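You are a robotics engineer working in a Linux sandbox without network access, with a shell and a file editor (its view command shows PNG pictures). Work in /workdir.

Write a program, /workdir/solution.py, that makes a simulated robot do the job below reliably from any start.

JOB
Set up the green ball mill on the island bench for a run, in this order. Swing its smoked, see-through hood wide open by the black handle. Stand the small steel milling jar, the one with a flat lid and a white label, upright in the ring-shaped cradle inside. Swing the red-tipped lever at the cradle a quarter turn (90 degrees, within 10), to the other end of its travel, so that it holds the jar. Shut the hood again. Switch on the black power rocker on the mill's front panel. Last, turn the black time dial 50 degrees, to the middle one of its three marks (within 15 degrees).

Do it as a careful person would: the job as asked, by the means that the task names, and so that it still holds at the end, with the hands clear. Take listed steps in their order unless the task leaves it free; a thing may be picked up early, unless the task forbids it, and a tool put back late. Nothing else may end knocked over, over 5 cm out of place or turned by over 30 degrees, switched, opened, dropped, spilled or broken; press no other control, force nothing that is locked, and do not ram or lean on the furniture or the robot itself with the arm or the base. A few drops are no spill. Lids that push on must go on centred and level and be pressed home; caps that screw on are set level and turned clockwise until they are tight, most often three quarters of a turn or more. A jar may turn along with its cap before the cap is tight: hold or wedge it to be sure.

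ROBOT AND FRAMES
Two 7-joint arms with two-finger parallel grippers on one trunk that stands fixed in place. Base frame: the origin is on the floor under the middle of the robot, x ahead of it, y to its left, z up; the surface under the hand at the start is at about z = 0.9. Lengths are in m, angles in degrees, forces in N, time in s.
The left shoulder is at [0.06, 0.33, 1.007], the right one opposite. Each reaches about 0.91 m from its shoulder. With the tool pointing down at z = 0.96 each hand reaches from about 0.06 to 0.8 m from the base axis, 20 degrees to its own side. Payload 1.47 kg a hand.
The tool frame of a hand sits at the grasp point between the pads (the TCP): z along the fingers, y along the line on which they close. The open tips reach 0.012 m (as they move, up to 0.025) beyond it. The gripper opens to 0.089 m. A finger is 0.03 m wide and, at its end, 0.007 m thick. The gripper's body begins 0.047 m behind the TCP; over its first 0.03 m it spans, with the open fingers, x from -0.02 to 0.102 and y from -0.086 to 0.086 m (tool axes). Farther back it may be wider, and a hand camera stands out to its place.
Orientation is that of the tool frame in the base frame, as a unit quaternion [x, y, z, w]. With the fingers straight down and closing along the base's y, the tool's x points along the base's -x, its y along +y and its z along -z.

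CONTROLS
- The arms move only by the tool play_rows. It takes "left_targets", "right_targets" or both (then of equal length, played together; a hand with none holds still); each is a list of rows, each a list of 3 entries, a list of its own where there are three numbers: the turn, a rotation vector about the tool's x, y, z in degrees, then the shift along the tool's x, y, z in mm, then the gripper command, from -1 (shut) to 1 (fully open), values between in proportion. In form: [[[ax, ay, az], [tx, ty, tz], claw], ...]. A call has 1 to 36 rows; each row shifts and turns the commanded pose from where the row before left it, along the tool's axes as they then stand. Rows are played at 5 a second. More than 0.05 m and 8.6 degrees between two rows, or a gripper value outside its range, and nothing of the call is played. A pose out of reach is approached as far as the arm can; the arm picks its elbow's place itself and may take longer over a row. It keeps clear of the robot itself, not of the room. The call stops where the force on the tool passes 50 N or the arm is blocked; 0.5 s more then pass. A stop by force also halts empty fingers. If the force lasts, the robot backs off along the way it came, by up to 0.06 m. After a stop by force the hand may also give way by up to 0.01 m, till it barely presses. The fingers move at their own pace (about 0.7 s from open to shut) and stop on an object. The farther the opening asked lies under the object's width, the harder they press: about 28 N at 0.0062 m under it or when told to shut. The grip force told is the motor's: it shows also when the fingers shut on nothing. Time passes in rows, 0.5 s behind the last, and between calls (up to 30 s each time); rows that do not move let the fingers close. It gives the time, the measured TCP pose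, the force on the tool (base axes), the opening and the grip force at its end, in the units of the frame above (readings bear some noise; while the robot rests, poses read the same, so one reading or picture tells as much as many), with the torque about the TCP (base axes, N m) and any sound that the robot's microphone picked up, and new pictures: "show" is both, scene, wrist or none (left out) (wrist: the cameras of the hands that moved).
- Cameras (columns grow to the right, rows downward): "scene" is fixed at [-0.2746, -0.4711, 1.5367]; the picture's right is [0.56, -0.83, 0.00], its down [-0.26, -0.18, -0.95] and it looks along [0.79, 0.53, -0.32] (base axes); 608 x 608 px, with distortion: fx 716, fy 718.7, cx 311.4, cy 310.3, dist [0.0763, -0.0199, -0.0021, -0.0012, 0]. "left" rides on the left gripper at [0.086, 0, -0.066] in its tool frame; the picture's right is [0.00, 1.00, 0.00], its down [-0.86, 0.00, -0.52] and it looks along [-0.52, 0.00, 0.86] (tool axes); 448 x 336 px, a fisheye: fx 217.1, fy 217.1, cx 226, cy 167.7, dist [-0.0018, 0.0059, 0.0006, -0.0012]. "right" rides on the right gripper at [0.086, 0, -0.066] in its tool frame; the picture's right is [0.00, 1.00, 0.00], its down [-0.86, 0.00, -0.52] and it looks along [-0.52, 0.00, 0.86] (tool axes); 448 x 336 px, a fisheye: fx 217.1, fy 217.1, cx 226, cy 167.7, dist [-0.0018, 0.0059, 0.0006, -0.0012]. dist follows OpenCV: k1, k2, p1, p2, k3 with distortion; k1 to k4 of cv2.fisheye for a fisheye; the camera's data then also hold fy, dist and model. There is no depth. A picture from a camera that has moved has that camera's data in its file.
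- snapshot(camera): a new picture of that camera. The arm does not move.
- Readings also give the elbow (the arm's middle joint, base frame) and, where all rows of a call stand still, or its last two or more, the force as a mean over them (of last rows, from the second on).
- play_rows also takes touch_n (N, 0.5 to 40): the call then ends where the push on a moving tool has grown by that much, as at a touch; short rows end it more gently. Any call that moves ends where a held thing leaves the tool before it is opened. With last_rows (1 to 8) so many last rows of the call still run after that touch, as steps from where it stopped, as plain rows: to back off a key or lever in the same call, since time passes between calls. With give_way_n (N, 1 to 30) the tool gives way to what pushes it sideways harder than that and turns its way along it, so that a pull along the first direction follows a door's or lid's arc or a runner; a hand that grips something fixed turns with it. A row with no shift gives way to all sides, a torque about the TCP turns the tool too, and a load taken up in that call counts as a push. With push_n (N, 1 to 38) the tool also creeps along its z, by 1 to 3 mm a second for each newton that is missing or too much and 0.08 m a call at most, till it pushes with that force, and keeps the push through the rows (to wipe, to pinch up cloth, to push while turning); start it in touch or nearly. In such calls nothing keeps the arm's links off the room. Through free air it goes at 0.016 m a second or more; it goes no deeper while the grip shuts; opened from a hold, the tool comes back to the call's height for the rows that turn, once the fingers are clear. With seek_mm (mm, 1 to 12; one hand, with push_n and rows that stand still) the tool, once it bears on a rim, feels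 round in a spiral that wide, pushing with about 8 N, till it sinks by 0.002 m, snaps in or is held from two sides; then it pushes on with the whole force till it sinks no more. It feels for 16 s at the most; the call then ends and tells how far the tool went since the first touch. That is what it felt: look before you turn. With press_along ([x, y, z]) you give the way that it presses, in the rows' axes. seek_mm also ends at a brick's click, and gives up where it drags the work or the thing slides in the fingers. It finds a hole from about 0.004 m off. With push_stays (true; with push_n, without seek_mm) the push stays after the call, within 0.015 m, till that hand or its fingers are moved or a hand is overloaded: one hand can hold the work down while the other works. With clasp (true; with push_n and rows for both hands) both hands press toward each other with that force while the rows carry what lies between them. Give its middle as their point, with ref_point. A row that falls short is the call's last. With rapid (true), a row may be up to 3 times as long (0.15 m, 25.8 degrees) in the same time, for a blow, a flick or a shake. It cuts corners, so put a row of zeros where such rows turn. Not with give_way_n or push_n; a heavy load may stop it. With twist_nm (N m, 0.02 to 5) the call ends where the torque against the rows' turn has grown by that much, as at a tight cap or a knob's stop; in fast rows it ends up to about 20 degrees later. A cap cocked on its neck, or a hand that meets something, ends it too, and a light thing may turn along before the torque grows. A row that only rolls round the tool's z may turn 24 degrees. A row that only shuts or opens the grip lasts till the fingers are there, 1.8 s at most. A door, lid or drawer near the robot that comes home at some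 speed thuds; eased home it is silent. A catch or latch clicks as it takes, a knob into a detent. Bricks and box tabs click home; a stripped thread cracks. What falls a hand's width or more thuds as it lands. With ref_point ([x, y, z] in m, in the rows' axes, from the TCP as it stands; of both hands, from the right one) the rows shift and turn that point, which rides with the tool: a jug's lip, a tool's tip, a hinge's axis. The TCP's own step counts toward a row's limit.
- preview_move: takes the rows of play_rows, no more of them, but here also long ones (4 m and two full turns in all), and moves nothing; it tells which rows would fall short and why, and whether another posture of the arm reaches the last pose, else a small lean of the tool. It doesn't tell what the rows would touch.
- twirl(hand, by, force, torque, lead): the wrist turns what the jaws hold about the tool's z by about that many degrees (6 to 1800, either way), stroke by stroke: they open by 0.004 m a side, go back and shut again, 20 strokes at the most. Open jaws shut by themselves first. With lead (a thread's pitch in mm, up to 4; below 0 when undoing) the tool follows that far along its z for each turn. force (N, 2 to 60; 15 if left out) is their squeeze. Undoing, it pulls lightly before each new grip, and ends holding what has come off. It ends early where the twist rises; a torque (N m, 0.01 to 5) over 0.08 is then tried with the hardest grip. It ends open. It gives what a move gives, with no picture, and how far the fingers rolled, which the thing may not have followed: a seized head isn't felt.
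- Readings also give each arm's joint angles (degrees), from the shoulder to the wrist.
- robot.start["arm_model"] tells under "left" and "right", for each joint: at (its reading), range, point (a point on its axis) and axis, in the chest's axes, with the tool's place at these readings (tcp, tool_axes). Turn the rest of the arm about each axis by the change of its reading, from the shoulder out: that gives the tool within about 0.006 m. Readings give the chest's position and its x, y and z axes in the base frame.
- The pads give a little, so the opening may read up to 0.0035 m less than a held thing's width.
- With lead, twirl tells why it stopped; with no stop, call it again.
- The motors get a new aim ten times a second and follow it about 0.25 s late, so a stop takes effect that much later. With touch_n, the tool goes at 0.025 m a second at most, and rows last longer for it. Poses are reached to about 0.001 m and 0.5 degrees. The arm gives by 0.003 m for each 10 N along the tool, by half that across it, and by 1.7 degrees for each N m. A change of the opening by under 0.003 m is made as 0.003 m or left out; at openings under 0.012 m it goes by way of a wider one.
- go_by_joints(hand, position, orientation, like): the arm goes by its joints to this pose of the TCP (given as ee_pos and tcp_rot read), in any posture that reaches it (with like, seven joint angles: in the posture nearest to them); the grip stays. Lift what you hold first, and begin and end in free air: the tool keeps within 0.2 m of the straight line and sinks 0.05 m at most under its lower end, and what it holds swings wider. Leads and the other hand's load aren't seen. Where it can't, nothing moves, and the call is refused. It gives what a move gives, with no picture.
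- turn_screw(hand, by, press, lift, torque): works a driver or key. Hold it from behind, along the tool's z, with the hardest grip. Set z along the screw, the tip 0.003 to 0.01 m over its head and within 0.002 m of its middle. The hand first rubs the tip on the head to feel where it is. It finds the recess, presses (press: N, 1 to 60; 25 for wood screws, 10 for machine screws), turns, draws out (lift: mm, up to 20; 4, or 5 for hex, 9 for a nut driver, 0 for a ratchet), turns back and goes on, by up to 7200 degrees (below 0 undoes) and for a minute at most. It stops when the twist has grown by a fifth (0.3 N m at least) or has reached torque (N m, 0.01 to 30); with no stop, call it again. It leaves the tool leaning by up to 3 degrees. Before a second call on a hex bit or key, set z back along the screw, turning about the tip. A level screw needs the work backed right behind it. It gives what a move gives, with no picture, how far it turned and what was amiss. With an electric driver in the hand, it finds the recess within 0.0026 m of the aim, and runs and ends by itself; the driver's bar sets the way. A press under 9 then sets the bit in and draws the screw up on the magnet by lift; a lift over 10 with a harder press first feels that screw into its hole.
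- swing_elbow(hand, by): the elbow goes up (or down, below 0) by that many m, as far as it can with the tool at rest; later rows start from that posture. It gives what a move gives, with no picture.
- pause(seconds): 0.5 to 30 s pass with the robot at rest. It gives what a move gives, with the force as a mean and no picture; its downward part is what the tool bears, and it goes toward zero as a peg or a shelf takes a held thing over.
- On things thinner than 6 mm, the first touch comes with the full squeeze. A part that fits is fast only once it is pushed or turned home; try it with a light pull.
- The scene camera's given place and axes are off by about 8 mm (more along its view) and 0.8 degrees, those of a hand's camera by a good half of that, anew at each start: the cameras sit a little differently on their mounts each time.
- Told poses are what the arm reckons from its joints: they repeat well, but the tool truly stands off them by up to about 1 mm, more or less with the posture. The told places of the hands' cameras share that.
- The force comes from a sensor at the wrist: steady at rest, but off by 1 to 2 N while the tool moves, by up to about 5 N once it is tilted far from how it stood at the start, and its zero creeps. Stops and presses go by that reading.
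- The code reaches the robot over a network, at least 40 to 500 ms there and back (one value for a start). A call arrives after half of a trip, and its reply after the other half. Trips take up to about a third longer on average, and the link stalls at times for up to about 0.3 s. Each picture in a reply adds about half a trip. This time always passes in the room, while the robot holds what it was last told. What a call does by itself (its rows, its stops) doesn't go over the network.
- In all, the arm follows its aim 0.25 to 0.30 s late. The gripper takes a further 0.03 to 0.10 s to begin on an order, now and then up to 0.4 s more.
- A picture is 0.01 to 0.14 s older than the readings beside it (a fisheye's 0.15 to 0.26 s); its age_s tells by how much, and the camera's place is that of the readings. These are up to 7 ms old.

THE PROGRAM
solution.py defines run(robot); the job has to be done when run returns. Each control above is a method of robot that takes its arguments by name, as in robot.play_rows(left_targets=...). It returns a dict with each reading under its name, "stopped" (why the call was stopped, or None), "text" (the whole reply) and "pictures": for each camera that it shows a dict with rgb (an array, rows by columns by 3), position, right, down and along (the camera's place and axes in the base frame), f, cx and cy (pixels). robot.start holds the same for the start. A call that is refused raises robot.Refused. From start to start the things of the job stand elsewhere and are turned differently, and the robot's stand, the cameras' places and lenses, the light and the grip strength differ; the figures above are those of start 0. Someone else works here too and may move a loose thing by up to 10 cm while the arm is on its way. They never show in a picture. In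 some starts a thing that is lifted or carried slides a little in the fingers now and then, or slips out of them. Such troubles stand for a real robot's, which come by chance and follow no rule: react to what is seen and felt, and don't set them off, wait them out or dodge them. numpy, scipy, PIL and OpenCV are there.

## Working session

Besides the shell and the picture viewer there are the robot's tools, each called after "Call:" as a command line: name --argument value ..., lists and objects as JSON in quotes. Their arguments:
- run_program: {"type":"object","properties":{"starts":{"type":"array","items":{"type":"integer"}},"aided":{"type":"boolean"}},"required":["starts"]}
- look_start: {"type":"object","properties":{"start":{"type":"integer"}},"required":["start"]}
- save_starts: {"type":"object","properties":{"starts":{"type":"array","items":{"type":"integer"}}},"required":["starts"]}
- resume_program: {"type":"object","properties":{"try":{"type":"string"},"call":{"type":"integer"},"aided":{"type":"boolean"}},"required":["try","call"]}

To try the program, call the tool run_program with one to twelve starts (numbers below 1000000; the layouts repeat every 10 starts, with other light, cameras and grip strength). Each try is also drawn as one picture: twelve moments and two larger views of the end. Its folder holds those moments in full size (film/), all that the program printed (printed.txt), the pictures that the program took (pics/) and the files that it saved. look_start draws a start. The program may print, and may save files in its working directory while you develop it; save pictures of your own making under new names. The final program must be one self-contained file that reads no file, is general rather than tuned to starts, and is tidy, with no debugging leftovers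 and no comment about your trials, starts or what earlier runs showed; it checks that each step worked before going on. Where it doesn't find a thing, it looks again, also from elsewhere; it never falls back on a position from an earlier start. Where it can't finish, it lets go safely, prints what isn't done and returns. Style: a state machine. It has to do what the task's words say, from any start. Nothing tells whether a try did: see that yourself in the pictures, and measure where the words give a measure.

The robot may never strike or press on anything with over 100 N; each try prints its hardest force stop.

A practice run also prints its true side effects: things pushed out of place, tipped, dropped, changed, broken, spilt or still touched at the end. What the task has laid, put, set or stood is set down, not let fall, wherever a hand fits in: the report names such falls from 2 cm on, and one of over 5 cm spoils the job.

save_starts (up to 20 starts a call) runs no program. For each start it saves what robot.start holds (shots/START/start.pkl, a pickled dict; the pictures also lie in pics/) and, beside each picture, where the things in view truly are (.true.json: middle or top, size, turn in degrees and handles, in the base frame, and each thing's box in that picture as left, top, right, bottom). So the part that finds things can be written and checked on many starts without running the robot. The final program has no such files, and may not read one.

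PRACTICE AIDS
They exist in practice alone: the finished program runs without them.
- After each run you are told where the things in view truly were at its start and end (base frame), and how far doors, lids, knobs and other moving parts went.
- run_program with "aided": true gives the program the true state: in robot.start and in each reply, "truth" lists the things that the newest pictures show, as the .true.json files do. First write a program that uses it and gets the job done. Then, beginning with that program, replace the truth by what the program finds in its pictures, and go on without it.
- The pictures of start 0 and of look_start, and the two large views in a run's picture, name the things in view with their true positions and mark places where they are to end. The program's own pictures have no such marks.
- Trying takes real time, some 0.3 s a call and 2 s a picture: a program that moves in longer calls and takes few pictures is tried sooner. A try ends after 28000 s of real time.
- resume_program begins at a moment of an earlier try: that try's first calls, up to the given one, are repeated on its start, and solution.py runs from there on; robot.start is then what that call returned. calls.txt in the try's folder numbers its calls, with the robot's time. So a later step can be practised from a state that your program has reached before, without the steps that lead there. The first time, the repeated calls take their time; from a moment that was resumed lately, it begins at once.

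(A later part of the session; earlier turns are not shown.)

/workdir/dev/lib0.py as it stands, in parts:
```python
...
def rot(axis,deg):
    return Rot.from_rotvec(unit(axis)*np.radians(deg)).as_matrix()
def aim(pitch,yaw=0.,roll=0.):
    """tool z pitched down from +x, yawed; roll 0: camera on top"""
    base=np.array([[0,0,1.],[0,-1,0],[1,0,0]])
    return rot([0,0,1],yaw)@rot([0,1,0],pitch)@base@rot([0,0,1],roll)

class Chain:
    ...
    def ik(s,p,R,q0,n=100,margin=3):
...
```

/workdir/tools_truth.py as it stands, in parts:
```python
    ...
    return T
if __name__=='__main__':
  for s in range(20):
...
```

```bash
cd /workdir; ls runs/002_start0 runs/002_start0/pics; head -5 runs/002_start0/printed.txt; cat runs/002_start0/calls.txt | cut -c1-150; cat > dev/sheet.py <<'E'
import sys,glob,numpy as np,cv2
def sheet(files,out,cols=3,scale=1.4,gamma=1.0):
    ims=[cv2.imread(f) if isinstance(f,str) else f for f in files]
    h=max(i.shape[0] for i in ims); w=max(i.shape[1] for i in ims)
    t=[]
    for f,i in zip(files,ims):
        c=np.zeros((h,w,3),np.uint8); c[:i.shape[0],:i.shape[1]]=i
        c=(255*(c/255.)**gamma).astype(np.uint8)
        c=cv2.resize(c,None,fx=scale,fy=scale,interpolation=cv2.INTER_CUBIC)
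        if isinstance(f,str): cv2.putText(c,'/'.join(f.split('/')[-3::2])[-32:],(4,16),0,0.5,(0,255,255),1)
        t.append(c)
    while len(t)%cols: t.append(t[0]*0)
    cv2.imwrite(out,np.vstack([np.hstack(t[i:i+cols]) for i in range(0,len(t),cols)]))
if __name__=='__main__':
    sheet(sys.argv[5:],sys.argv[1],int(sys.argv[2]),float(sys.argv[3]),float(sys.argv[4]))
E
python3 dev/sheet.py v/a.png 3 1.3 0.7 runs/002_start0/pics/*right.png
```

```text
runs/002_start0:
calls.txt
film
film.png
log.pkl
pics
printed.txt
solution.py

runs/002_start0/pics:
000_left.json
000_left.png
000_right.json
000_right.png
000_scene.json
000_scene.png
006_right.json
006_right.png
007_scene.json
007_scene.png
009_right.json
009_right.png
011_right.json
011_right.png
014_right.json
014_right.png
016_right.json
016_right.png
019_right.json
019_right.png
021_right.json
021_right.png
024_right.json
024_right.png
025_scene.json
025_scene.png
/workdir/runs/002_start0 ['.link', 'solution.py', 'printed.txt', 'pics']
move left t 1.8 p [0.3269 0.3297 1.3599] z [ 0.004 -0.002 -1.   ] F [0.2, 0.3, -0.3] T [-0.04, 0.01, 0.0] w 0.0888 g 0.1 q [95.4, -21.8, -48.3, 49.0, -27.2, 142.5, -153.0]   
move left t 3.6 p [0.2699 0.4199 1.3601] z [ 0.004 -0.    -1.   ] F [0.3, -0.2, 0.0] T [0.01, 0.04, -0.01] w 0.0888 g 0.1 q [83.8, -32.4, -32.8, 52.8, -36.2, 150.1, -157.3]   
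[ 24.0542 -57.5759  -7.0523 132.4537  -1.6831  65.0848  -6.7495] True
joints right t 7.6 p [ 0.3605 -0.2506  1.2298] z [ 0.584  0.274 -0.764] F [0.0, 0.5, -0.3] T [-0.05, 0.0, -0.11] w 0.0888 g 0.1 q [23.3, -57.5, -6.8, 132.5, -1.0, 64.9, -7.3]   
1 1.8 s play_rows
2 3.6 s play_rows
3 7.6 s go_by_joints
4 9.6 s play_rows
5 10.0 s snapshot
6 10.7 s snapshot
7 12.8 s play_rows
8 13.3 s snapshot
9 15.1 s play_rows
10 15.5 s snapshot
11 17.9 s play_rows
12 18.4 s snapshot
13 21.0 s play_rows
14 21.4 s snapshot
15 24.1 s play_rows
16 24.6 s snapshot
17 27.2 s play_rows
18 27.6 s snapshot
19 29.3 s play_rows
20 29.7 s snapshot
21 30.3 s snapshot
```

View /workdir/v/a.png

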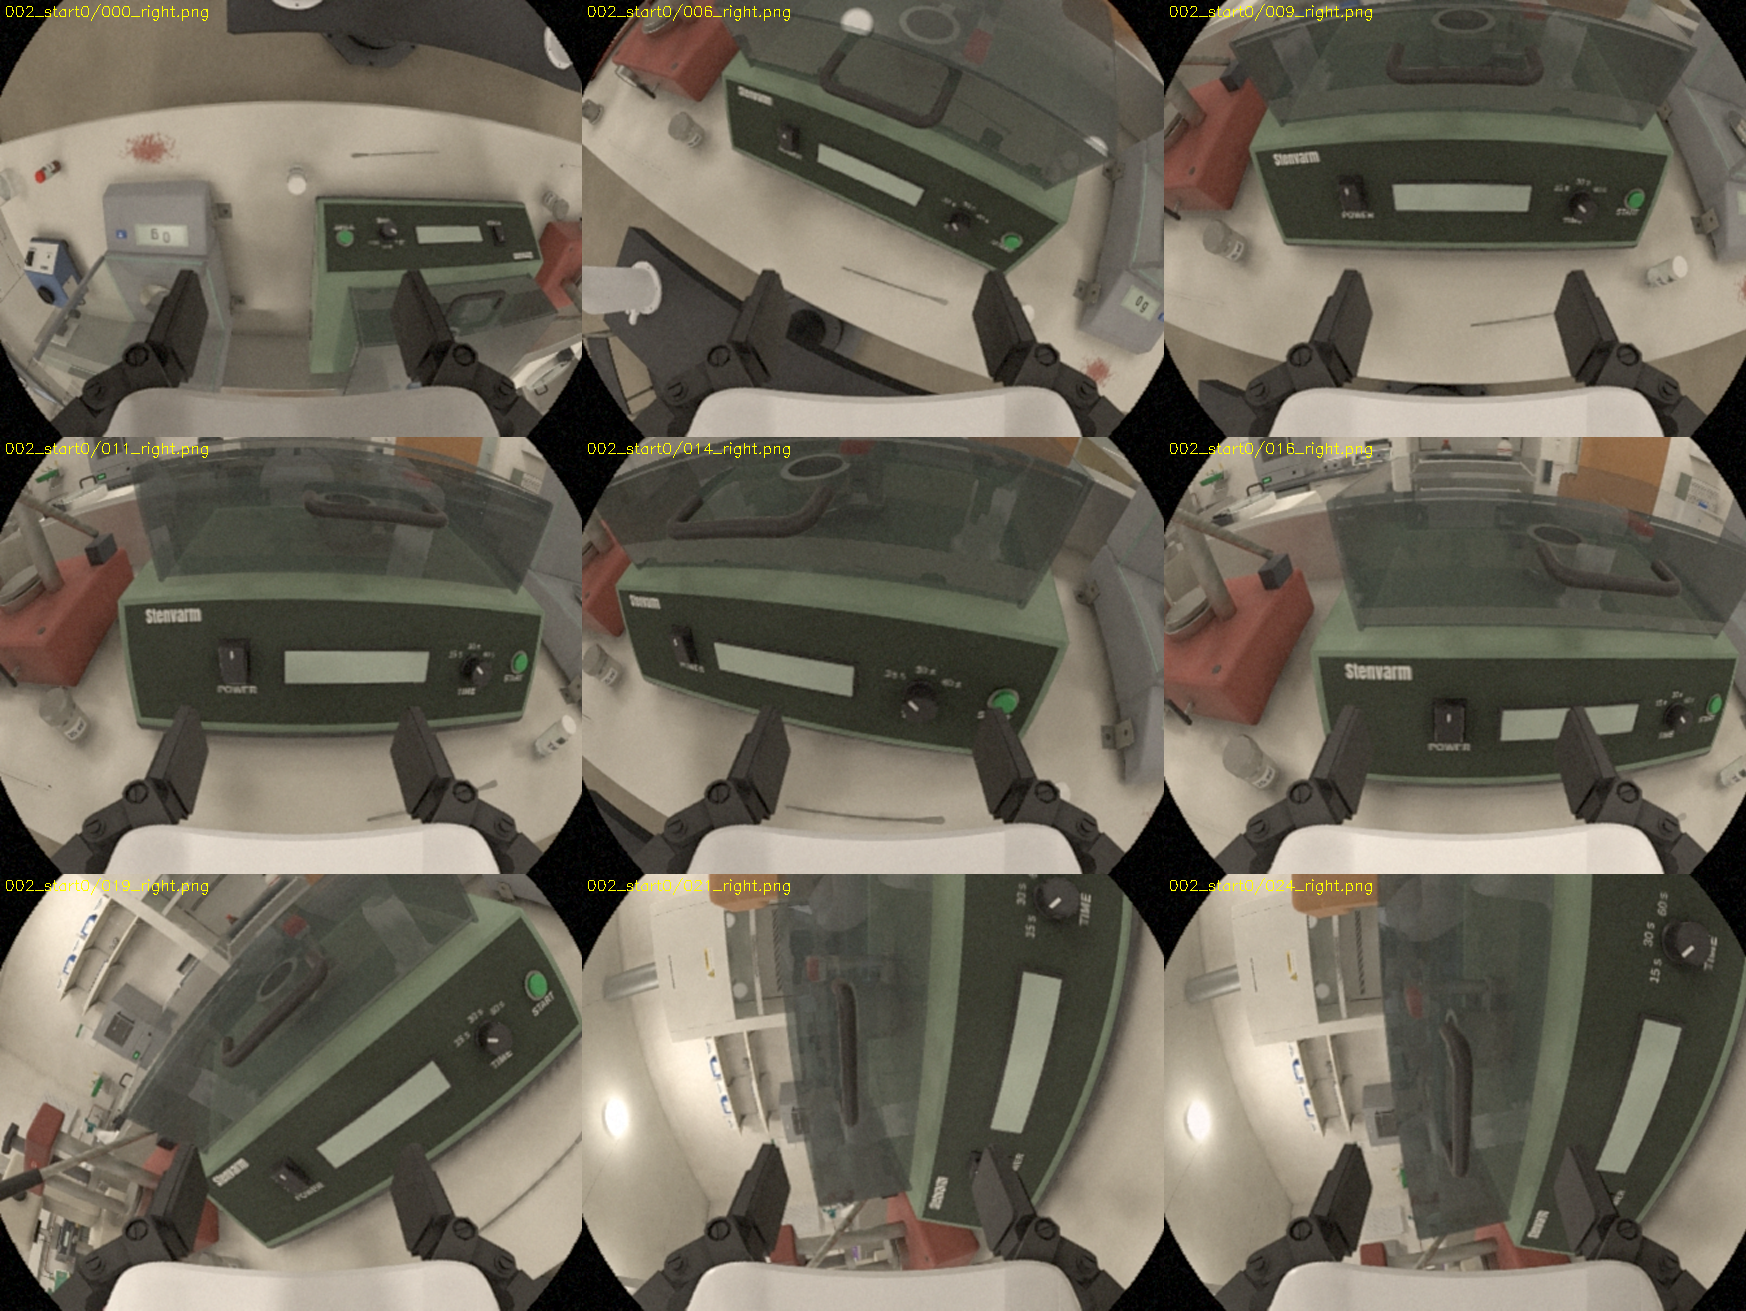

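```bash
cd /workdir; cat > dev/cam.py <<'E'
import numpy as np, cv2, pickle
from scipy.spatial.transform import Rotation as Rot
from scipy.optimize import least_squares
np.set_printoptions(precision=4, suppress=True, linewidth=160)
class View:
    def __init__(s,pic):
        s.rgb=np.asarray(pic['rgb']); s.pos=np.array(pic['position'],float)
        s.R=Rot.from_matrix(np.array([pic['right'],pic['down'],pic['along']],float).T).as_matrix()
        s.f=np.array([pic['f'],pic.get('fy',pic['f'])]); s.c=np.array([pic['cx'],pic['cy']]); s.k=np.array(pic['dist']); s.fish=pic['model']=='fisheye'
    def frame(s,m):
        return s.pos+s.R@m[:3], s.R@Rot.from_rotvec(m[3:6]).as_matrix()
    def project(s,X,m=np.zeros(6)):
        p,R=s.frame(m); c=(np.asarray(X)-p)@R
        if s.fish:
            r=np.hypot(c[...,0],c[...,1])+1e-12; t=np.arctan2(r,c[...,2]); t2=t*t
            td=t*(1+t2*(s.k[0]+t2*(s.k[1]+t2*(s.k[2]+t2*s.k[3]))))
            return c[...,:2]*(td/r)[...,None]*s.f+s.c
        x=c[...,0]/c[...,2]; y=c[...,1]/c[...,2]; r2=x*x+y*y; k=s.k
        g=1+k[0]*r2+k[1]*r2*r2
        return np.stack([x*g+2*k[2]*x*y+k[3]*(r2+2*x*x),y*g+k[2]*(r2+2*y*y)+2*k[3]*x*y],-1)*s.f+s.c
    def ray(s,uv,m=np.zeros(6)):
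        p,R=s.frame(m); d=(np.asarray(uv,float)-s.c)/s.f
        if s.fish:
            td=np.linalg.norm(d,axis=-1)+1e-12; t=td.copy()
            for _ in range(4):
                t2=t*t; t=td/(1+t2*(s.k[0]+t2*(s.k[1]+t2*(s.k[2]+t2*s.k[3]))))
            c=np.concatenate([d*(np.sin(t)/td)[...,None],np.cos(t)[...,None]],-1)
        else:
            x=d.copy()
            for _ in range(5):
                r2=(x*x).sum(-1); x=d/(1+s.k[0]*r2+s.k[1]*r2*r2)[...,None]
            c=np.concatenate([x,np.ones(x.shape[:-1]+(1,))],-1); c/=np.linalg.norm(c,axis=-1)[...,None]
        return p,c@R.T
def tri(obs,m=np.zeros(6)):
    A=np.zeros((3,3));b=np.zeros(3)
    for v,uv in obs:
        p,d=v.ray(uv,m if v.fish else np.zeros(6)); M=np.eye(3)-np.outer(d,d); A+=M;b+=M@p
    return np.linalg.solve(A,b)
E
cat > dev/t1.py <<'E'
import sys; sys.path.insert(0,'dev')
from cam import *
L=pickle.load(open('runs/002_start0/log.pkl','rb'))
V=[View(l['pic']) for l in L if l['cam']=='right']
P=np.array([0.722,-0.09,1.04])
def c(i,x,y):
    k=i+1; return V[i],np.array([(x-582*(k%3)+.5)/1.3-.5,(y-437*(k//3)+.5)/1.3-.5])
F={'dispTL':[c(0,824,145),c(1,1393,184),c(2,284,651),c(3,714,642),c(4,1501,710),c(5,316,1146),c(6,991,1130)],
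'dispTR':[c(0,924,190),c(1,1531,185),c(2,429,652),c(3,853,667),c(4,1638,704),c(5,433,1061),c(6,1024,972)],
'dispBL':[c(0,818,163),c(1,1396,210),c(2,285,684),c(3,719,668),c(4,1503,741),c(5,334,1168),c(6,1023,1134)],
'dispBR':[c(0,915,207),c(1,1528,211),c(2,424,682),c(3,853,697),c(4,1633,730),c(5,451,1085),c(6,1062,980)],
'start':[c(0,1011,241),c(1,1635,199),c(2,520,662),c(3,1003,701),c(4,1714,704),c(5,538,984)],
'panTL':[c(0,729,78),c(1,1256,151),c(2,125,604),c(3,621,590),c(4,1319,657)],
'panTR':[c(0,1060,222),c(1,1667,156),c(2,542,615),c(3,1060,643),c(4,1736,660),c(5,520,909)],
'panBL':[c(0,733,148),c(1,1287,240),c(2,142,718),c(4,1325,776),c(5,269,1243)],
'panBR':[c(1,1638,243),c(2,522,717),c(4,1709,760)],
'hoodFTL':[c(1,1230,42),c(4,1329,503)],
'hoodFBL':[c(1,1283,123),c(2,161,581),c(4,1363,627)],
'hoodFBR':[c(0,1047,190),c(1,1643,126),c(2,518,592),c(3,1021,608),c(4,1716,636)],
'hoodFTR':[c(1,1693,46),c(2,553,504),c(3,1096,478)],
'ring':[c(0,929,22),c(1,1463,21),c(2,342,498),c(3,819,467),c(4,1554,538),c(5,276,978)],
'red':[c(0,976,46),c(1,1500,8),c(2,419,480),c(3,853,447),c(4,1641,524),c(5,293,925),c(6,813,967),c(7,1414,1000)],
'legL':[c(0,840,52),c(1,1400,52)],
'I':[c(0,785,135),c(1,1347,191),c(2,231,654),c(3,675,643),c(4,1448,718),c(5,285,1177)],
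}
names=list(F); X0=np.array([tri(F[n]) for n in names])
def res(x):
    m=x[:6]; X=x[6:].reshape(-1,3)
    return np.concatenate([v.project(X[i],m)-uv for i,n in enumerate(names) for v,uv in F[n]]+[m[:3]/0.005,m[3:]/0.008])
r=least_squares(res,np.r_[np.zeros(6),X0.ravel()],loss='soft_l1'); print(r.x[:6],np.sqrt(np.mean(r.fun**2)))
for n,X in zip(names,r.x[6:].reshape(-1,3)):
    d=X-np.array([0.459,-0.09,0.978]); print(n,X-P,'uvw',np.array([-d[1],d@[0.51,0,0.86],d@[-0.86,0,0.51]]))
E
python3 dev/t1.py; python3 dev/sheet.py v/a.png 2 1.5 0.8 runs/002_start0/pics/007_scene.png runs/002_start0/pics/025_scene.png
```

```text
[-0.0011  0.0005 -0.0126 -0.0013 -0.0078 -0.0051] 2.296379359746493
dispTL [-0.2583  0.061  -0.048 ] uvw [-0.061   0.0144  0.003 ]
dispTR [-0.2589 -0.0595 -0.0479] uvw [0.0595 0.0142 0.0037]
dispBL [-0.2741  0.0599 -0.0682] uvw [-0.0599 -0.011   0.0064]
dispBR [-0.2731 -0.0599 -0.0695] uvw [ 0.0599 -0.0116  0.0049]
start [-0.2644 -0.1719 -0.0549] uvw [0.1719 0.0054 0.0049]
panTL [-0.2337  0.2015 -0.0169] uvw [-0.2015  0.0537 -0.0022]
panTR [-0.234  -0.2017 -0.0154] uvw [ 0.2017  0.0548 -0.0012]
panBL [-0.2916  0.2034 -0.1124] uvw [-0.2034 -0.0579 -0.0011]
panBR [-0.2893 -0.216  -0.1249] uvw [ 0.216  -0.0675 -0.0094]
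hoodFTL [-0.2148  0.1683  0.0926] uvw [-0.1683  0.1576  0.0374]
hoodFBL [-0.2132  0.1681 -0.0058] uvw [-0.1681  0.0737 -0.0142]
hoodFBR [-0.2167 -0.1678 -0.0038] uvw [ 0.1678  0.0736 -0.0101]
hoodFTR [-0.2102 -0.1738  0.0928] uvw [0.1738 0.16   0.0336]
ring [-0.1157  0.0013  0.0302] uvw [-0.0013  0.1544 -0.0796]
red [-0.1754 -0.0495  0.0735] uvw [ 0.0495  0.1612 -0.0062]
legL [-0.214   0.0442  0.0551] uvw [-0.0442  0.1257  0.0175]
I [-0.2673  0.1007 -0.0438] uvw [-0.1007  0.0135  0.013 ]
```

View /workdir/v/a.png

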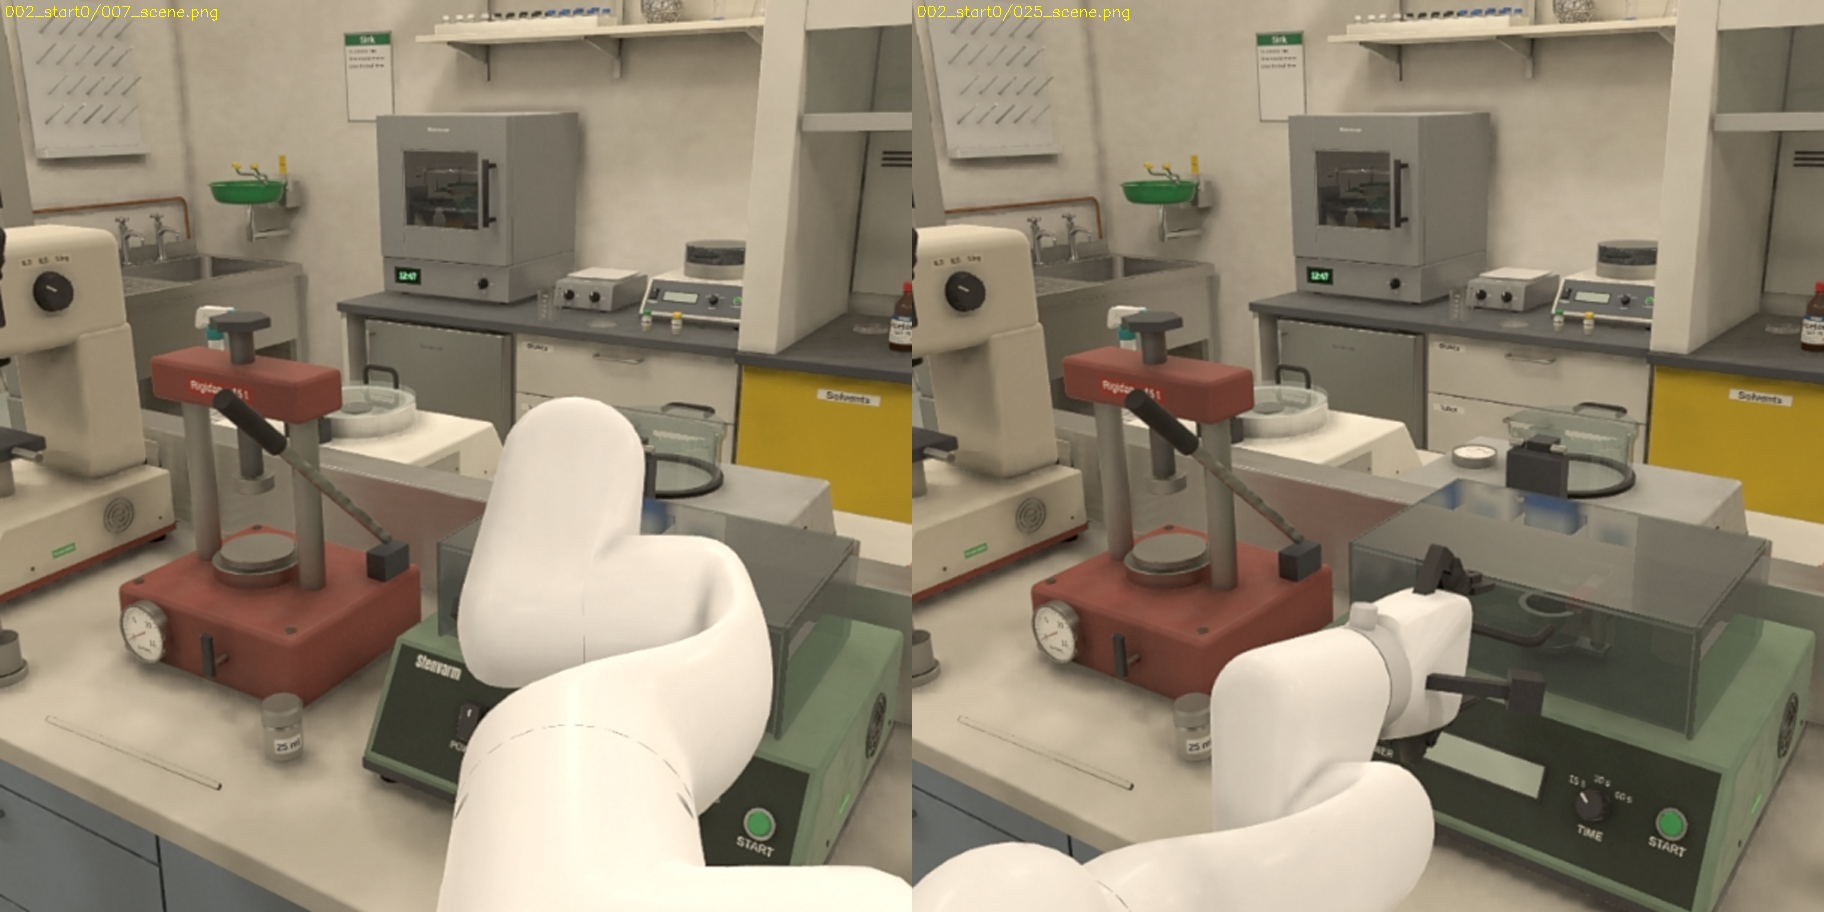

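```bash
cd /workdir; cat > dev/fit0.py <<'E'
import sys; sys.path.insert(0,'dev')
from cam import *
from scipy.ndimage import map_coordinates, gaussian_filter1d
# geometry vector
G0=dict(slope=30.6,dw=0.0045,du=0.06,dv0=-0.0115,dv1=0.0145,pw=-0.001,pu=0.202,pv0=-0.058,pv1=0.054,su=0.172,sv=0.006,sw=0.004,sr=0.0125)
def panel(G,u,v,w):
    a=np.radians(G['slope']); O=np.array([-0.263,0,-0.062])
    return O+np.multiply.outer(u,[0,-1.,0])+np.multiply.outer(v,[np.sin(a),0,np.cos(a)])+np.multiply.outer(w,[-np.cos(a),0,np.sin(a)])
def model(G):
    pts=[];out=[];grp=[]
    def rect(u0,u1,v0,v1,w,nu,nv,sgn,g):
        for k,(a,b,n,o) in enumerate([((u0,v0),(u1,v0),nu,(0,-1)),((u0,v1),(u1,v1),nu,(0,1)),((u0,v0),(u0,v1),nv,(-1,0)),((u1,v0),(u1,v1),nv,(1,0))]):
            for t in np.linspace(0,1,n+2)[1:-1]:
                pts.append((a[0]+t*(b[0]-a[0]),a[1]+t*(b[1]-a[1]),w)); out.append((sgn*o[0],sgn*o[1],0)); grp.append(g*4+k)
    rect(-G['du'],G['du'],G['dv0'],G['dv1'],G['dw'],20,5,-1,0)
    rect(-G['pu'],G['pu'],G['pv0'],G['pv1'],G['pw'],40,12,1,1)
    for t in np.linspace(0,2*np.pi,16,endpoint=False):
        pts.append((G['su']+G['sr']*np.cos(t),G['sv']+G['sr']*np.sin(t),G['sw'])); out.append((-np.cos(t),-np.sin(t),0)); grp.append(8)
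    pts=np.array(pts);out=np.array(out); tan=np.c_[-out[:,1],out[:,0],out[:,2]]
    X=panel(G,*pts.T)
    return X,panel(G,*(pts+out).T)-X,panel(G,*(pts+tan).T)-X,np.array(grp)
def free(uv):
    x=np.abs(uv[:,0]-226);y=uv[:,1]
    return (np.hypot(uv[:,0]-226,y-168)<225)&(uv[:,0]>4)&(uv[:,0]<443)&(y>4)&(y<285)&~((y>195)&(x>58)&(x<112+(y-195)*0.6))
def edges(v,X,B,T,m,reach):
    uv=v.project(X,m); t=v.project(X+1e-3*T,m)-uv; b=v.project(X+1e-3*B,m)-uv
    n=np.c_[-t[:,1],t[:,0]]; n/=np.linalg.norm(n,axis=1)[:,None]; n*=np.sign((n*b).sum(1))[:,None]
    s=np.arange(-reach-1,reach+1.01,0.25); g=v.rgb[...,1].astype(float)
    tt=np.c_[-n[:,1],n[:,0]]
    pr=np.mean([map_coordinates(g,(uv[:,None]+n[:,None]*s[None,:,None]+k*tt[:,None]).transpose(2,0,1)[::-1],order=1) for k in(-1,0,1)],0)
    d=gaussian_filter1d(pr,3,axis=1,order=1,mode='nearest')*4
    i=d[:,4:-4].argmax(1)+4; r=np.arange(len(i)); a,bb,c=d[r,i-1],d[r,i],d[r,i+1]
    off=s[i]+0.25*0.5*(a-c)/np.minimum(a-2*bb+c,-1e-6)
    ok=free(uv)&(bb>3)&(bb>=a)&(bb>=c)
    return uv+n*off[:,None],n,ok
if __name__=='__main__':
    L=pickle.load(open('runs/002_start0/log.pkl','rb'))
    V=[View(l['pic']) for l in L if l['cam']=='right']
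    P=np.array([0.722,-0.09,1.04])
    keys=list(G0)
    x=np.r_[-0.001,0,-0.008,-0.001,-0.007,-0.005,0,0,[G0[k] for k in keys]]
    for reach in (5,3,2,2):
        G=dict(zip(keys,x[8:])); X,B,T,grp=model(G); E=[edges(v,X+P,B,T,x[:6],reach) for v in V]
        def res(x):
            X=model(dict(zip(keys,x[8:])))[0]+P
            return np.concatenate([(((v.c+(v.project(X,x[:6])-v.c)*(1+x[7])-e)*n).sum(1)-x[6])[ok] for v,(e,n,ok) in zip(V,E)]+[[x[7]*1e4]])
        r=least_squares(res,x,loss='soft_l1',f_scale=0.3,x_scale='jac'); x=r.x
        print(reach,len(r.fun),np.median(np.abs(r.fun)),x[:8],{k:round(float(a),4) for k,a in zip(keys,x[8:])})
    ims=[]
    for v,(e,n,ok) in zip(V,E):
        rr=(((v.project(X+P,x[:6])-e)*n).sum(1)-x[6])
        print([round(float(np.median(rr[ok&(grp==g)])),2) if (ok&(grp==g)).any() else None for g in range(9)])
E
python3 dev/fit0.py
```

```text
5 1029 0.16449285063462793 [-0.0023  0.0001 -0.0124 -0.0028 -0.0013 -0.006   0.2173  0.    ] {'slope': 31.1191, 'dw': 0.0041, 'du': 0.0598, 'dv0': -0.0113, 'dv1': 0.0147, 'pw': 0.0015, 'pu': 0.2004, 'pv0': -0.0518, 'pv1': 0.055, 'su': 0.1704, 'sv': 0.0068, 'sw': 0.0089, 'sr': 0.0098}
3 1063 0.14951446419733397 [-0.0025  0.0001 -0.0124 -0.0025 -0.0009 -0.006   0.2015  0.    ] {'slope': 31.144, 'dw': 0.004, 'du': 0.0598, 'dv0': -0.0113, 'dv1': 0.0148, 'pw': 0.0016, 'pu': 0.2001, 'pv0': -0.0514, 'pv1': 0.0551, 'su': 0.1691, 'sv': 0.0067, 'sw': 0.0105, 'sr': 0.0098}
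2 1059 0.1473284216580732 [-0.0024  0.0001 -0.0124 -0.0027 -0.001  -0.006   0.2337  0.    ] {'slope': 31.126, 'dw': 0.0041, 'du': 0.0598, 'dv0': -0.0112, 'dv1': 0.0148, 'pw': 0.0017, 'pu': 0.2002, 'pv0': -0.0515, 'pv1': 0.0551, 'su': 0.1702, 'sv': 0.0059, 'sw': 0.0099, 'sr': 0.0093}
2 1061 0.14905924409938942 [-0.0024  0.0001 -0.0124 -0.0027 -0.0011 -0.006   0.2463  0.    ] {'slope': 31.1513, 'dw': 0.0041, 'du': 0.0598, 'dv0': -0.0112, 'dv1': 0.0147, 'pw': 0.0017, 'pu': 0.2002, 'pv0': -0.0515, 'pv1': 0.0551, 'su': 0.171, 'sv': 0.006, 'sw': 0.0095, 'sr': 0.0089}
[-0.06, -0.06, 0.32, -0.03, 0.08, 0.01, -1.42, 0.27, 0.77]
[0.09, -0.06, 0.38, -0.08, -0.1, 0.18, -0.02, 0.09, -0.1]
[0.0, 0.07, 0.41, -0.11, 0.01, -0.01, -0.12, -0.06, -0.46]
[-0.23, 0.13, -0.09, 0.05, 0.18, -0.09, 0.29, -0.04, None]
[-0.23, 0.15, 0.62, -0.11, 0.13, -0.08, -0.12, -0.4, -0.27]
[0.07, -0.13, 0.49, -0.3, -0.12, 0.1, -0.28, 0.35, -0.41]
[-0.1, 0.08, None, -0.89, -0.05, -0.16, -0.11, None, None]
[0.24, -0.3, None, -0.9, -0.34, 0.12, None, None, None]
```

```bash
cd /workdir; sed -i 's/x\[7\]\*1e4/x[7]*1/' dev/fit0.py; python3 dev/fit0.py; python3 - <<'E'
import cv2
a=cv2.imread('runs/002_start0/pics/016_right.png'); b=cv2.imread('runs/002_start0/pics/014_right.png')
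import numpy as np
cv2.imwrite('v/a.png',np.vstack([cv2.resize(a[150:270,110:448],None,fx=5,fy=5,interpolation=cv2.INTER_NEAREST),cv2.resize(b[120:250,40:378],None,fx=5,fy=5,interpolation=cv2.INTER_NEAREST)]))
E
```

```text
5 1029 0.16653792178281765 [-0.0024  0.0001 -0.0128 -0.0028 -0.001  -0.006   0.2476  0.0016] {'slope': 31.0878, 'dw': 0.0041, 'du': 0.0598, 'dv0': -0.0113, 'dv1': 0.0147, 'pw': 0.0015, 'pu': 0.2005, 'pv0': -0.0519, 'pv1': 0.055, 'su': 0.1704, 'sv': 0.0067, 'sw': 0.0088, 'sr': 0.0098}
3 1066 0.15109777544906036 [-0.0025  0.     -0.0124 -0.0025 -0.0008 -0.006   0.205   0.0001] {'slope': 31.1114, 'dw': 0.004, 'du': 0.0598, 'dv0': -0.0112, 'dv1': 0.0148, 'pw': 0.0016, 'pu': 0.2001, 'pv0': -0.0514, 'pv1': 0.0551, 'su': 0.1692, 'sv': 0.0066, 'sw': 0.0105, 'sr': 0.0097}
2 1059 0.14739596076079642 [-0.0025  0.0001 -0.0125 -0.0027 -0.001  -0.006   0.2378  0.0002] {'slope': 31.1233, 'dw': 0.0041, 'du': 0.0598, 'dv0': -0.0112, 'dv1': 0.0148, 'pw': 0.0017, 'pu': 0.2002, 'pv0': -0.0515, 'pv1': 0.0551, 'su': 0.1702, 'sv': 0.0059, 'sw': 0.0099, 'sr': 0.0093}
2 1061 0.14986681986799236 [-0.0024  0.0001 -0.0125 -0.0027 -0.001  -0.006   0.2504  0.0002] {'slope': 31.1482, 'dw': 0.0041, 'du': 0.0598, 'dv0': -0.0112, 'dv1': 0.0147, 'pw': 0.0017, 'pu': 0.2002, 'pv0': -0.0515, 'pv1': 0.0551, 'su': 0.171, 'sv': 0.0059, 'sw': 0.0095, 'sr': 0.0089}
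[-0.07, -0.05, 0.33, -0.03, 0.08, -0.0, -1.43, 0.25, 0.77]
[0.09, -0.05, 0.39, -0.07, -0.11, 0.17, -0.04, 0.07, -0.12]
[0.01, 0.07, 0.42, -0.08, 0.0, -0.02, -0.14, -0.09, -0.44]
[-0.23, 0.12, -0.07, 0.04, 0.17, -0.09, 0.26, -0.07, None]
[-0.22, 0.14, 0.61, -0.08, 0.1, -0.08, -0.15, -0.44, -0.24]
[0.08, -0.13, 0.49, -0.28, -0.14, 0.1, -0.3, 0.31, -0.42]
[-0.08, 0.06, None, -0.86, -0.08, -0.15, -0.13, None, None]
[0.27, -0.33, None, -0.87, -0.38, 0.14, None, None, None]
```

View /workdir/v/a.png

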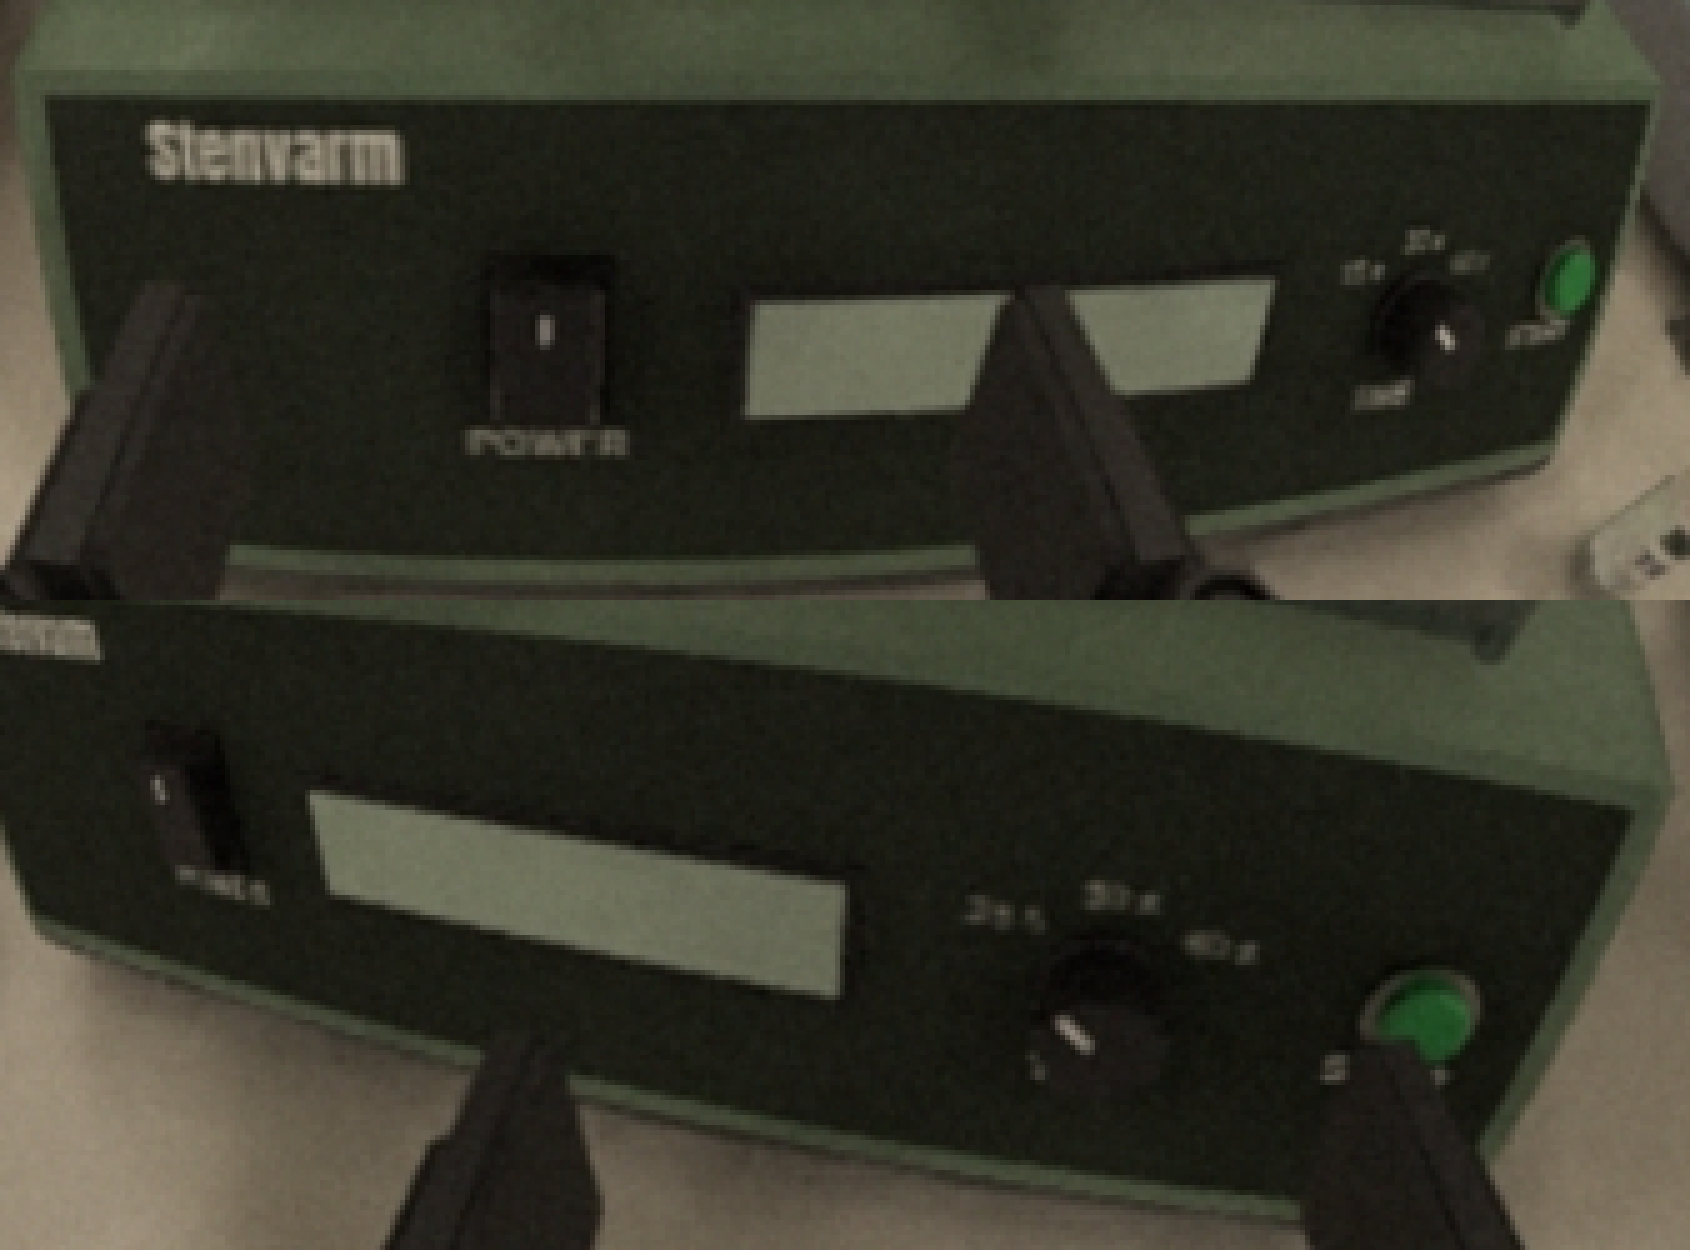

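```bash
cd /workdir; cat > dev/ov.py <<'E'
import sys; sys.path.insert(0,'dev')
from cam import *
from sheet import sheet
def line(a,b,n=30): return np.linspace(np.array(a,float),np.array(b,float),n)
def circle(c,r,n=40,a=(1,0,0),b=(0,1,0)):
    t=np.linspace(0,2*np.pi,n); return np.array(c)+r*(np.outer(np.cos(t),a)+np.outer(np.sin(t),b))
def overlay(v,curves,m=np.zeros(6),S=3,gamma=0.6,crop=None,size=None):
    im=cv2.resize((255*(v.rgb[...,::-1]/255.)**gamma).astype(np.uint8),None,fx=S,fy=S,interpolation=cv2.INTER_CUBIC)
    cols=[(0,255,255),(255,0,255),(255,255,0),(0,255,0),(0,0,255)]
    for k,c in enumerate(curves):
        for p in v.project(c,m if v.fish else np.zeros(6)):
            cv2.circle(im,tuple(int(round(a)) for a in (p+.5)*S-.5),1,cols[k%5],-1)
    if crop is not None:
        c=(v.project(crop,m if v.fish else np.zeros(6))*S).astype(int); w,h=size
        im=cv2.copyMakeBorder(im,h,h,w,w,0); c=np.clip(c,0,[v.rgb.shape[1]*S,v.rgb.shape[0]*S])
        im=im[c[1]+h-h//2:c[1]+h+h//2,c[0]+w-w//2:c[0]+w+w//2]
    return im
E
cat > dev/t2.py <<'E'
import sys; sys.path.insert(0,'dev')
from ov import *
L=pickle.load(open('runs/002_start0/log.pkl','rb'))
V=[View(l['pic']) for l in L if l['cam']=='right']
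P=np.array([0.722,-0.09,1.04]); m=np.array([-0.0024,0.0001,-0.0124,-0.0027,-0.001,-0.006])
C=[line([-0.249,-0.05,0.06],[-0.249,0.05,0.06])+P, np.r_[line([-0.249,-0.05,0.06],[-0.22,-0.05,0.06],8),line([-0.249,0.05,0.06],[-0.22,0.05,0.06],8)]+P,
 np.r_[line([-0.22,-0.17,0.0],[-0.22,0.17,0.0]),line([-0.22,-0.17,0.1],[-0.22,0.17,0.1]),line([-0.22,-0.17,0.0],[-0.22,-0.17,0.1]),line([-0.22,0.17,0.0],[-0.22,0.17,0.1])]+P]
sheet([overlay(v,C,m,3,0.5,P+[-0.24,0,0.06],(800,440)) for v in [V[i] for i in (0,1,2,3,6,7)]],'v/a.png',2,1)
E
python3 dev/t2.py
```

```text
(no output)
```

View /workdir/v/a.png

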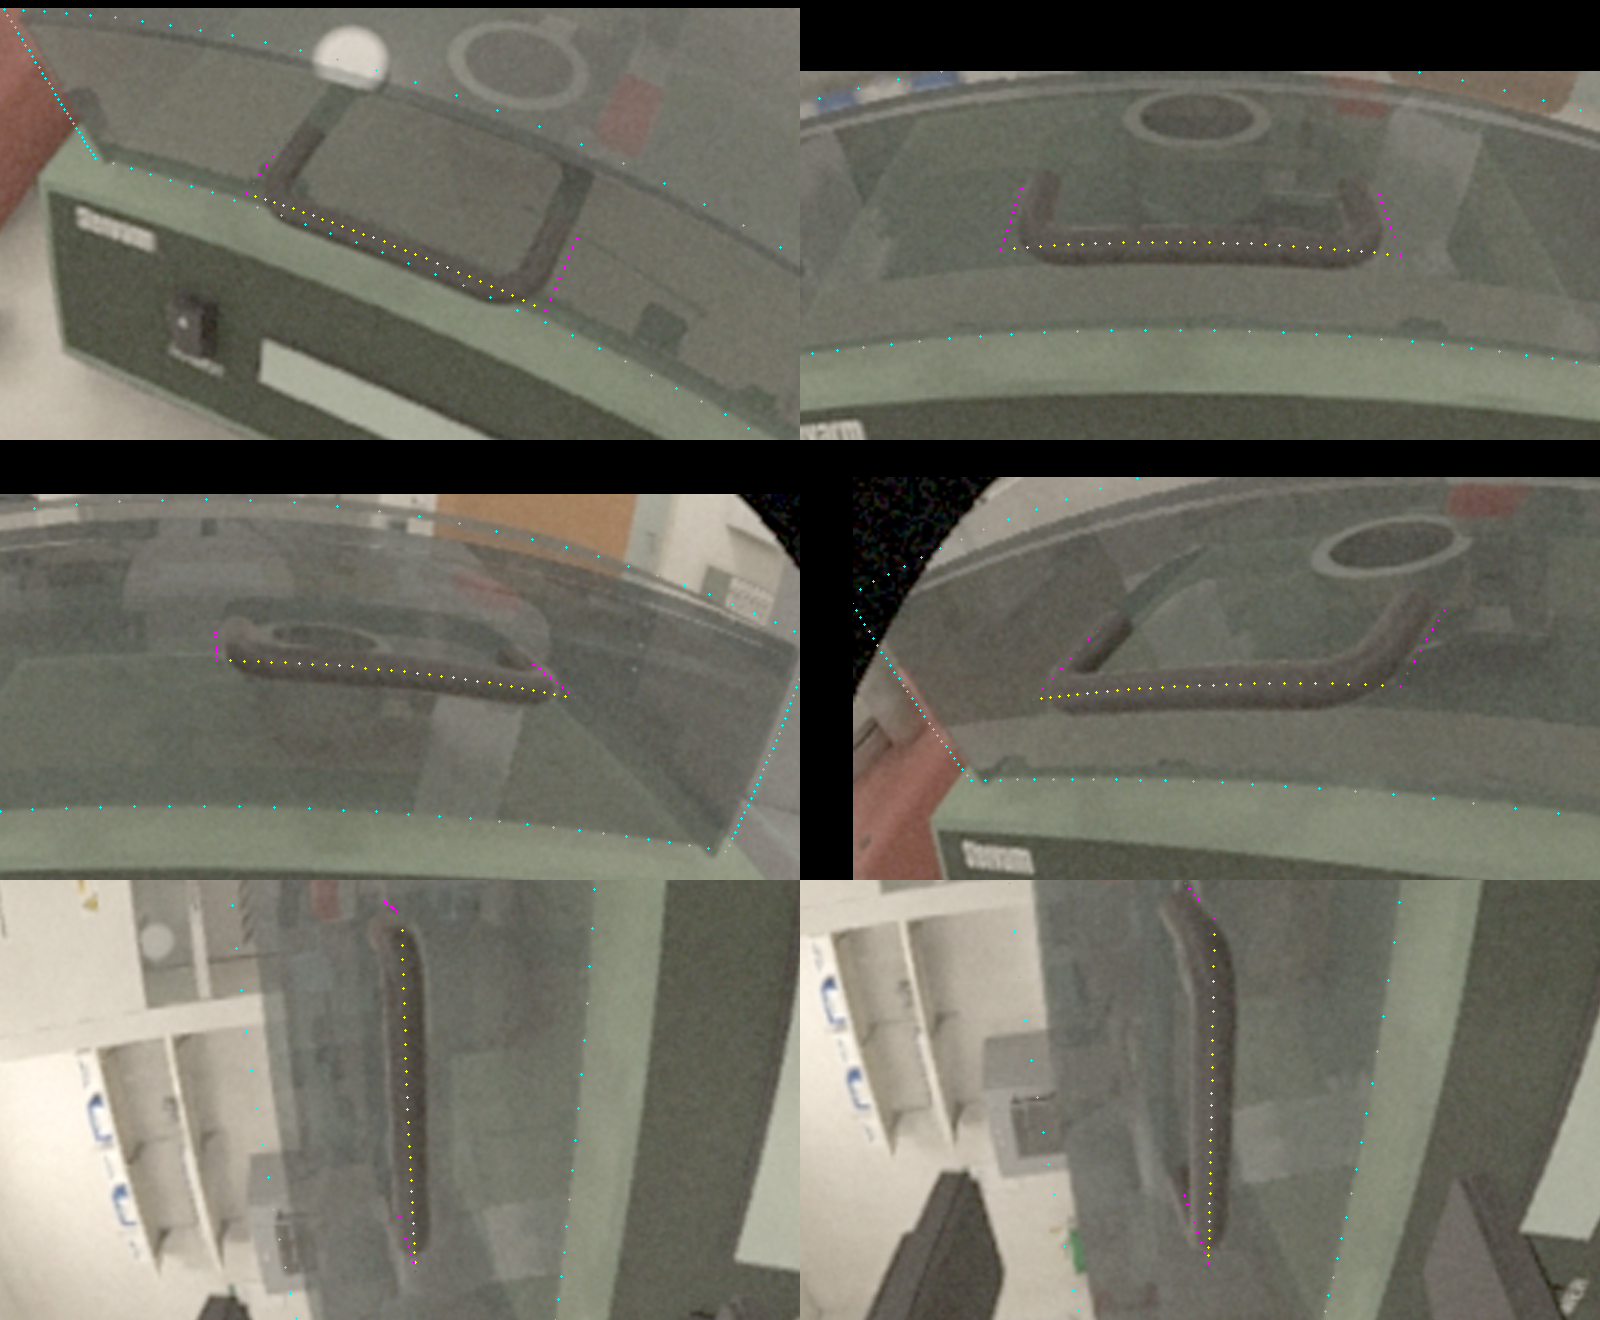

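```bash
cd /workdir; cat > dev/t3.py <<'E'
import pickle,sys
sys.path.insert(0,'dev')
from lib0 import *
d=pickle.load(open('shots/0/start.pkl','rb'))
for h in ('right',):
  ch=Chain(d['arm_model'][h],np.array(d['chest position']))
  for px,py in [(0.672,-0.14),(0.672,-0.04),(0.722,-0.09),(0.772,-0.14),(0.772,-0.09),(0.772,-0.04),(0.80,-0.04),(0.64,-0.19)]:
    P=np.array([px,py,1.04]); out=[]
    for ang,pitches in ((0,(10,20,30,40)),(80,(20,25,30,35,40,45,50,60))):
        s=''
        for pitch in pitches:
            R=aim(pitch,0,-90)@rot([0,1,0],-12); bar=P+rot([0,1,0],ang)@[-0.25,-0.01,0.06]
            q,ok=ch.ik(bar-0.012*R[:,2],R,[10,-30,20,100,0,40,-70],margin=1)
            s+=f' {pitch}:{q[3]:.0f}' if ok else f' {pitch}:--'
        out.append(s)
    print(h,px,py,out,R[:,2],q.round())
E
python3 dev/t3.py
```

```text
right 0.672 -0.14 [' 10:165 20:160 30:153 40:146', ' 20:92 25:88 30:83 35:76 40:69 45:59 50:44 60:--'] [ 0.4891 -0.2079 -0.8471] [ 29.  40. -23.  14.  -4.  99. -74.]
right 0.672 -0.04 [' 10:148 20:144 30:138 40:132', ' 20:77 25:72 30:65 35:56 40:44 45:-- 50:-- 60:--'] [ 0.4891 -0.2079 -0.8471] [ 37.  45. -28.  12.  -2.  98. -68.]
right 0.722 -0.09 [' 10:152 20:148 30:142 40:135', ' 20:74 25:68 30:61 35:51 40:33 45:-- 50:-- 60:--'] [ 0.4891 -0.2079 -0.8471] [ 30.  46. -27.  12.   1.  94. -72.]
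right 0.772 -0.14 [' 10:153 20:149 30:142 40:135', ' 20:66 25:60 30:51 35:36 40:-- 45:-- 50:-- 60:--'] [ 0.4891 -0.2079 -0.8471] [ 24.  47. -24.  13.   1.  89. -77.]
right 0.772 -0.09 [' 10:147 20:142 30:136 40:129', ' 20:58 25:50 30:36 35:-- 40:-- 45:-- 50:-- 60:--'] [ 0.4891 -0.2079 -0.8471] [ 28.  48. -24.  13.  -0.  88. -73.]
right 0.772 -0.04 [' 10:139 20:134 30:128 40:121', ' 20:45 25:27 30:-- 35:-- 40:-- 45:-- 50:-- 60:--'] [ 0.4891 -0.2079 -0.8471] [ 31.  49. -25.  13.  -1.  87. -70.]
right 0.8 -0.04 [' 10:135 20:131 30:124 40:117', ' 20:-- 25:-- 30:-- 35:-- 40:-- 45:-- 50:-- 60:--'] [ 0.4891 -0.2079 -0.8471] [ 30.  50. -23.  13.  -1.  85. -70.]
right 0.64 -0.19 [' 10:175 20:169 30:162 40:154', ' 20:106 25:101 30:96 35:90 40:84 45:76 50:66 60:34'] [ 0.4891 -0.2079 -0.8471] [ 10.  27.  27.  34. -38.  98. -68.]
```

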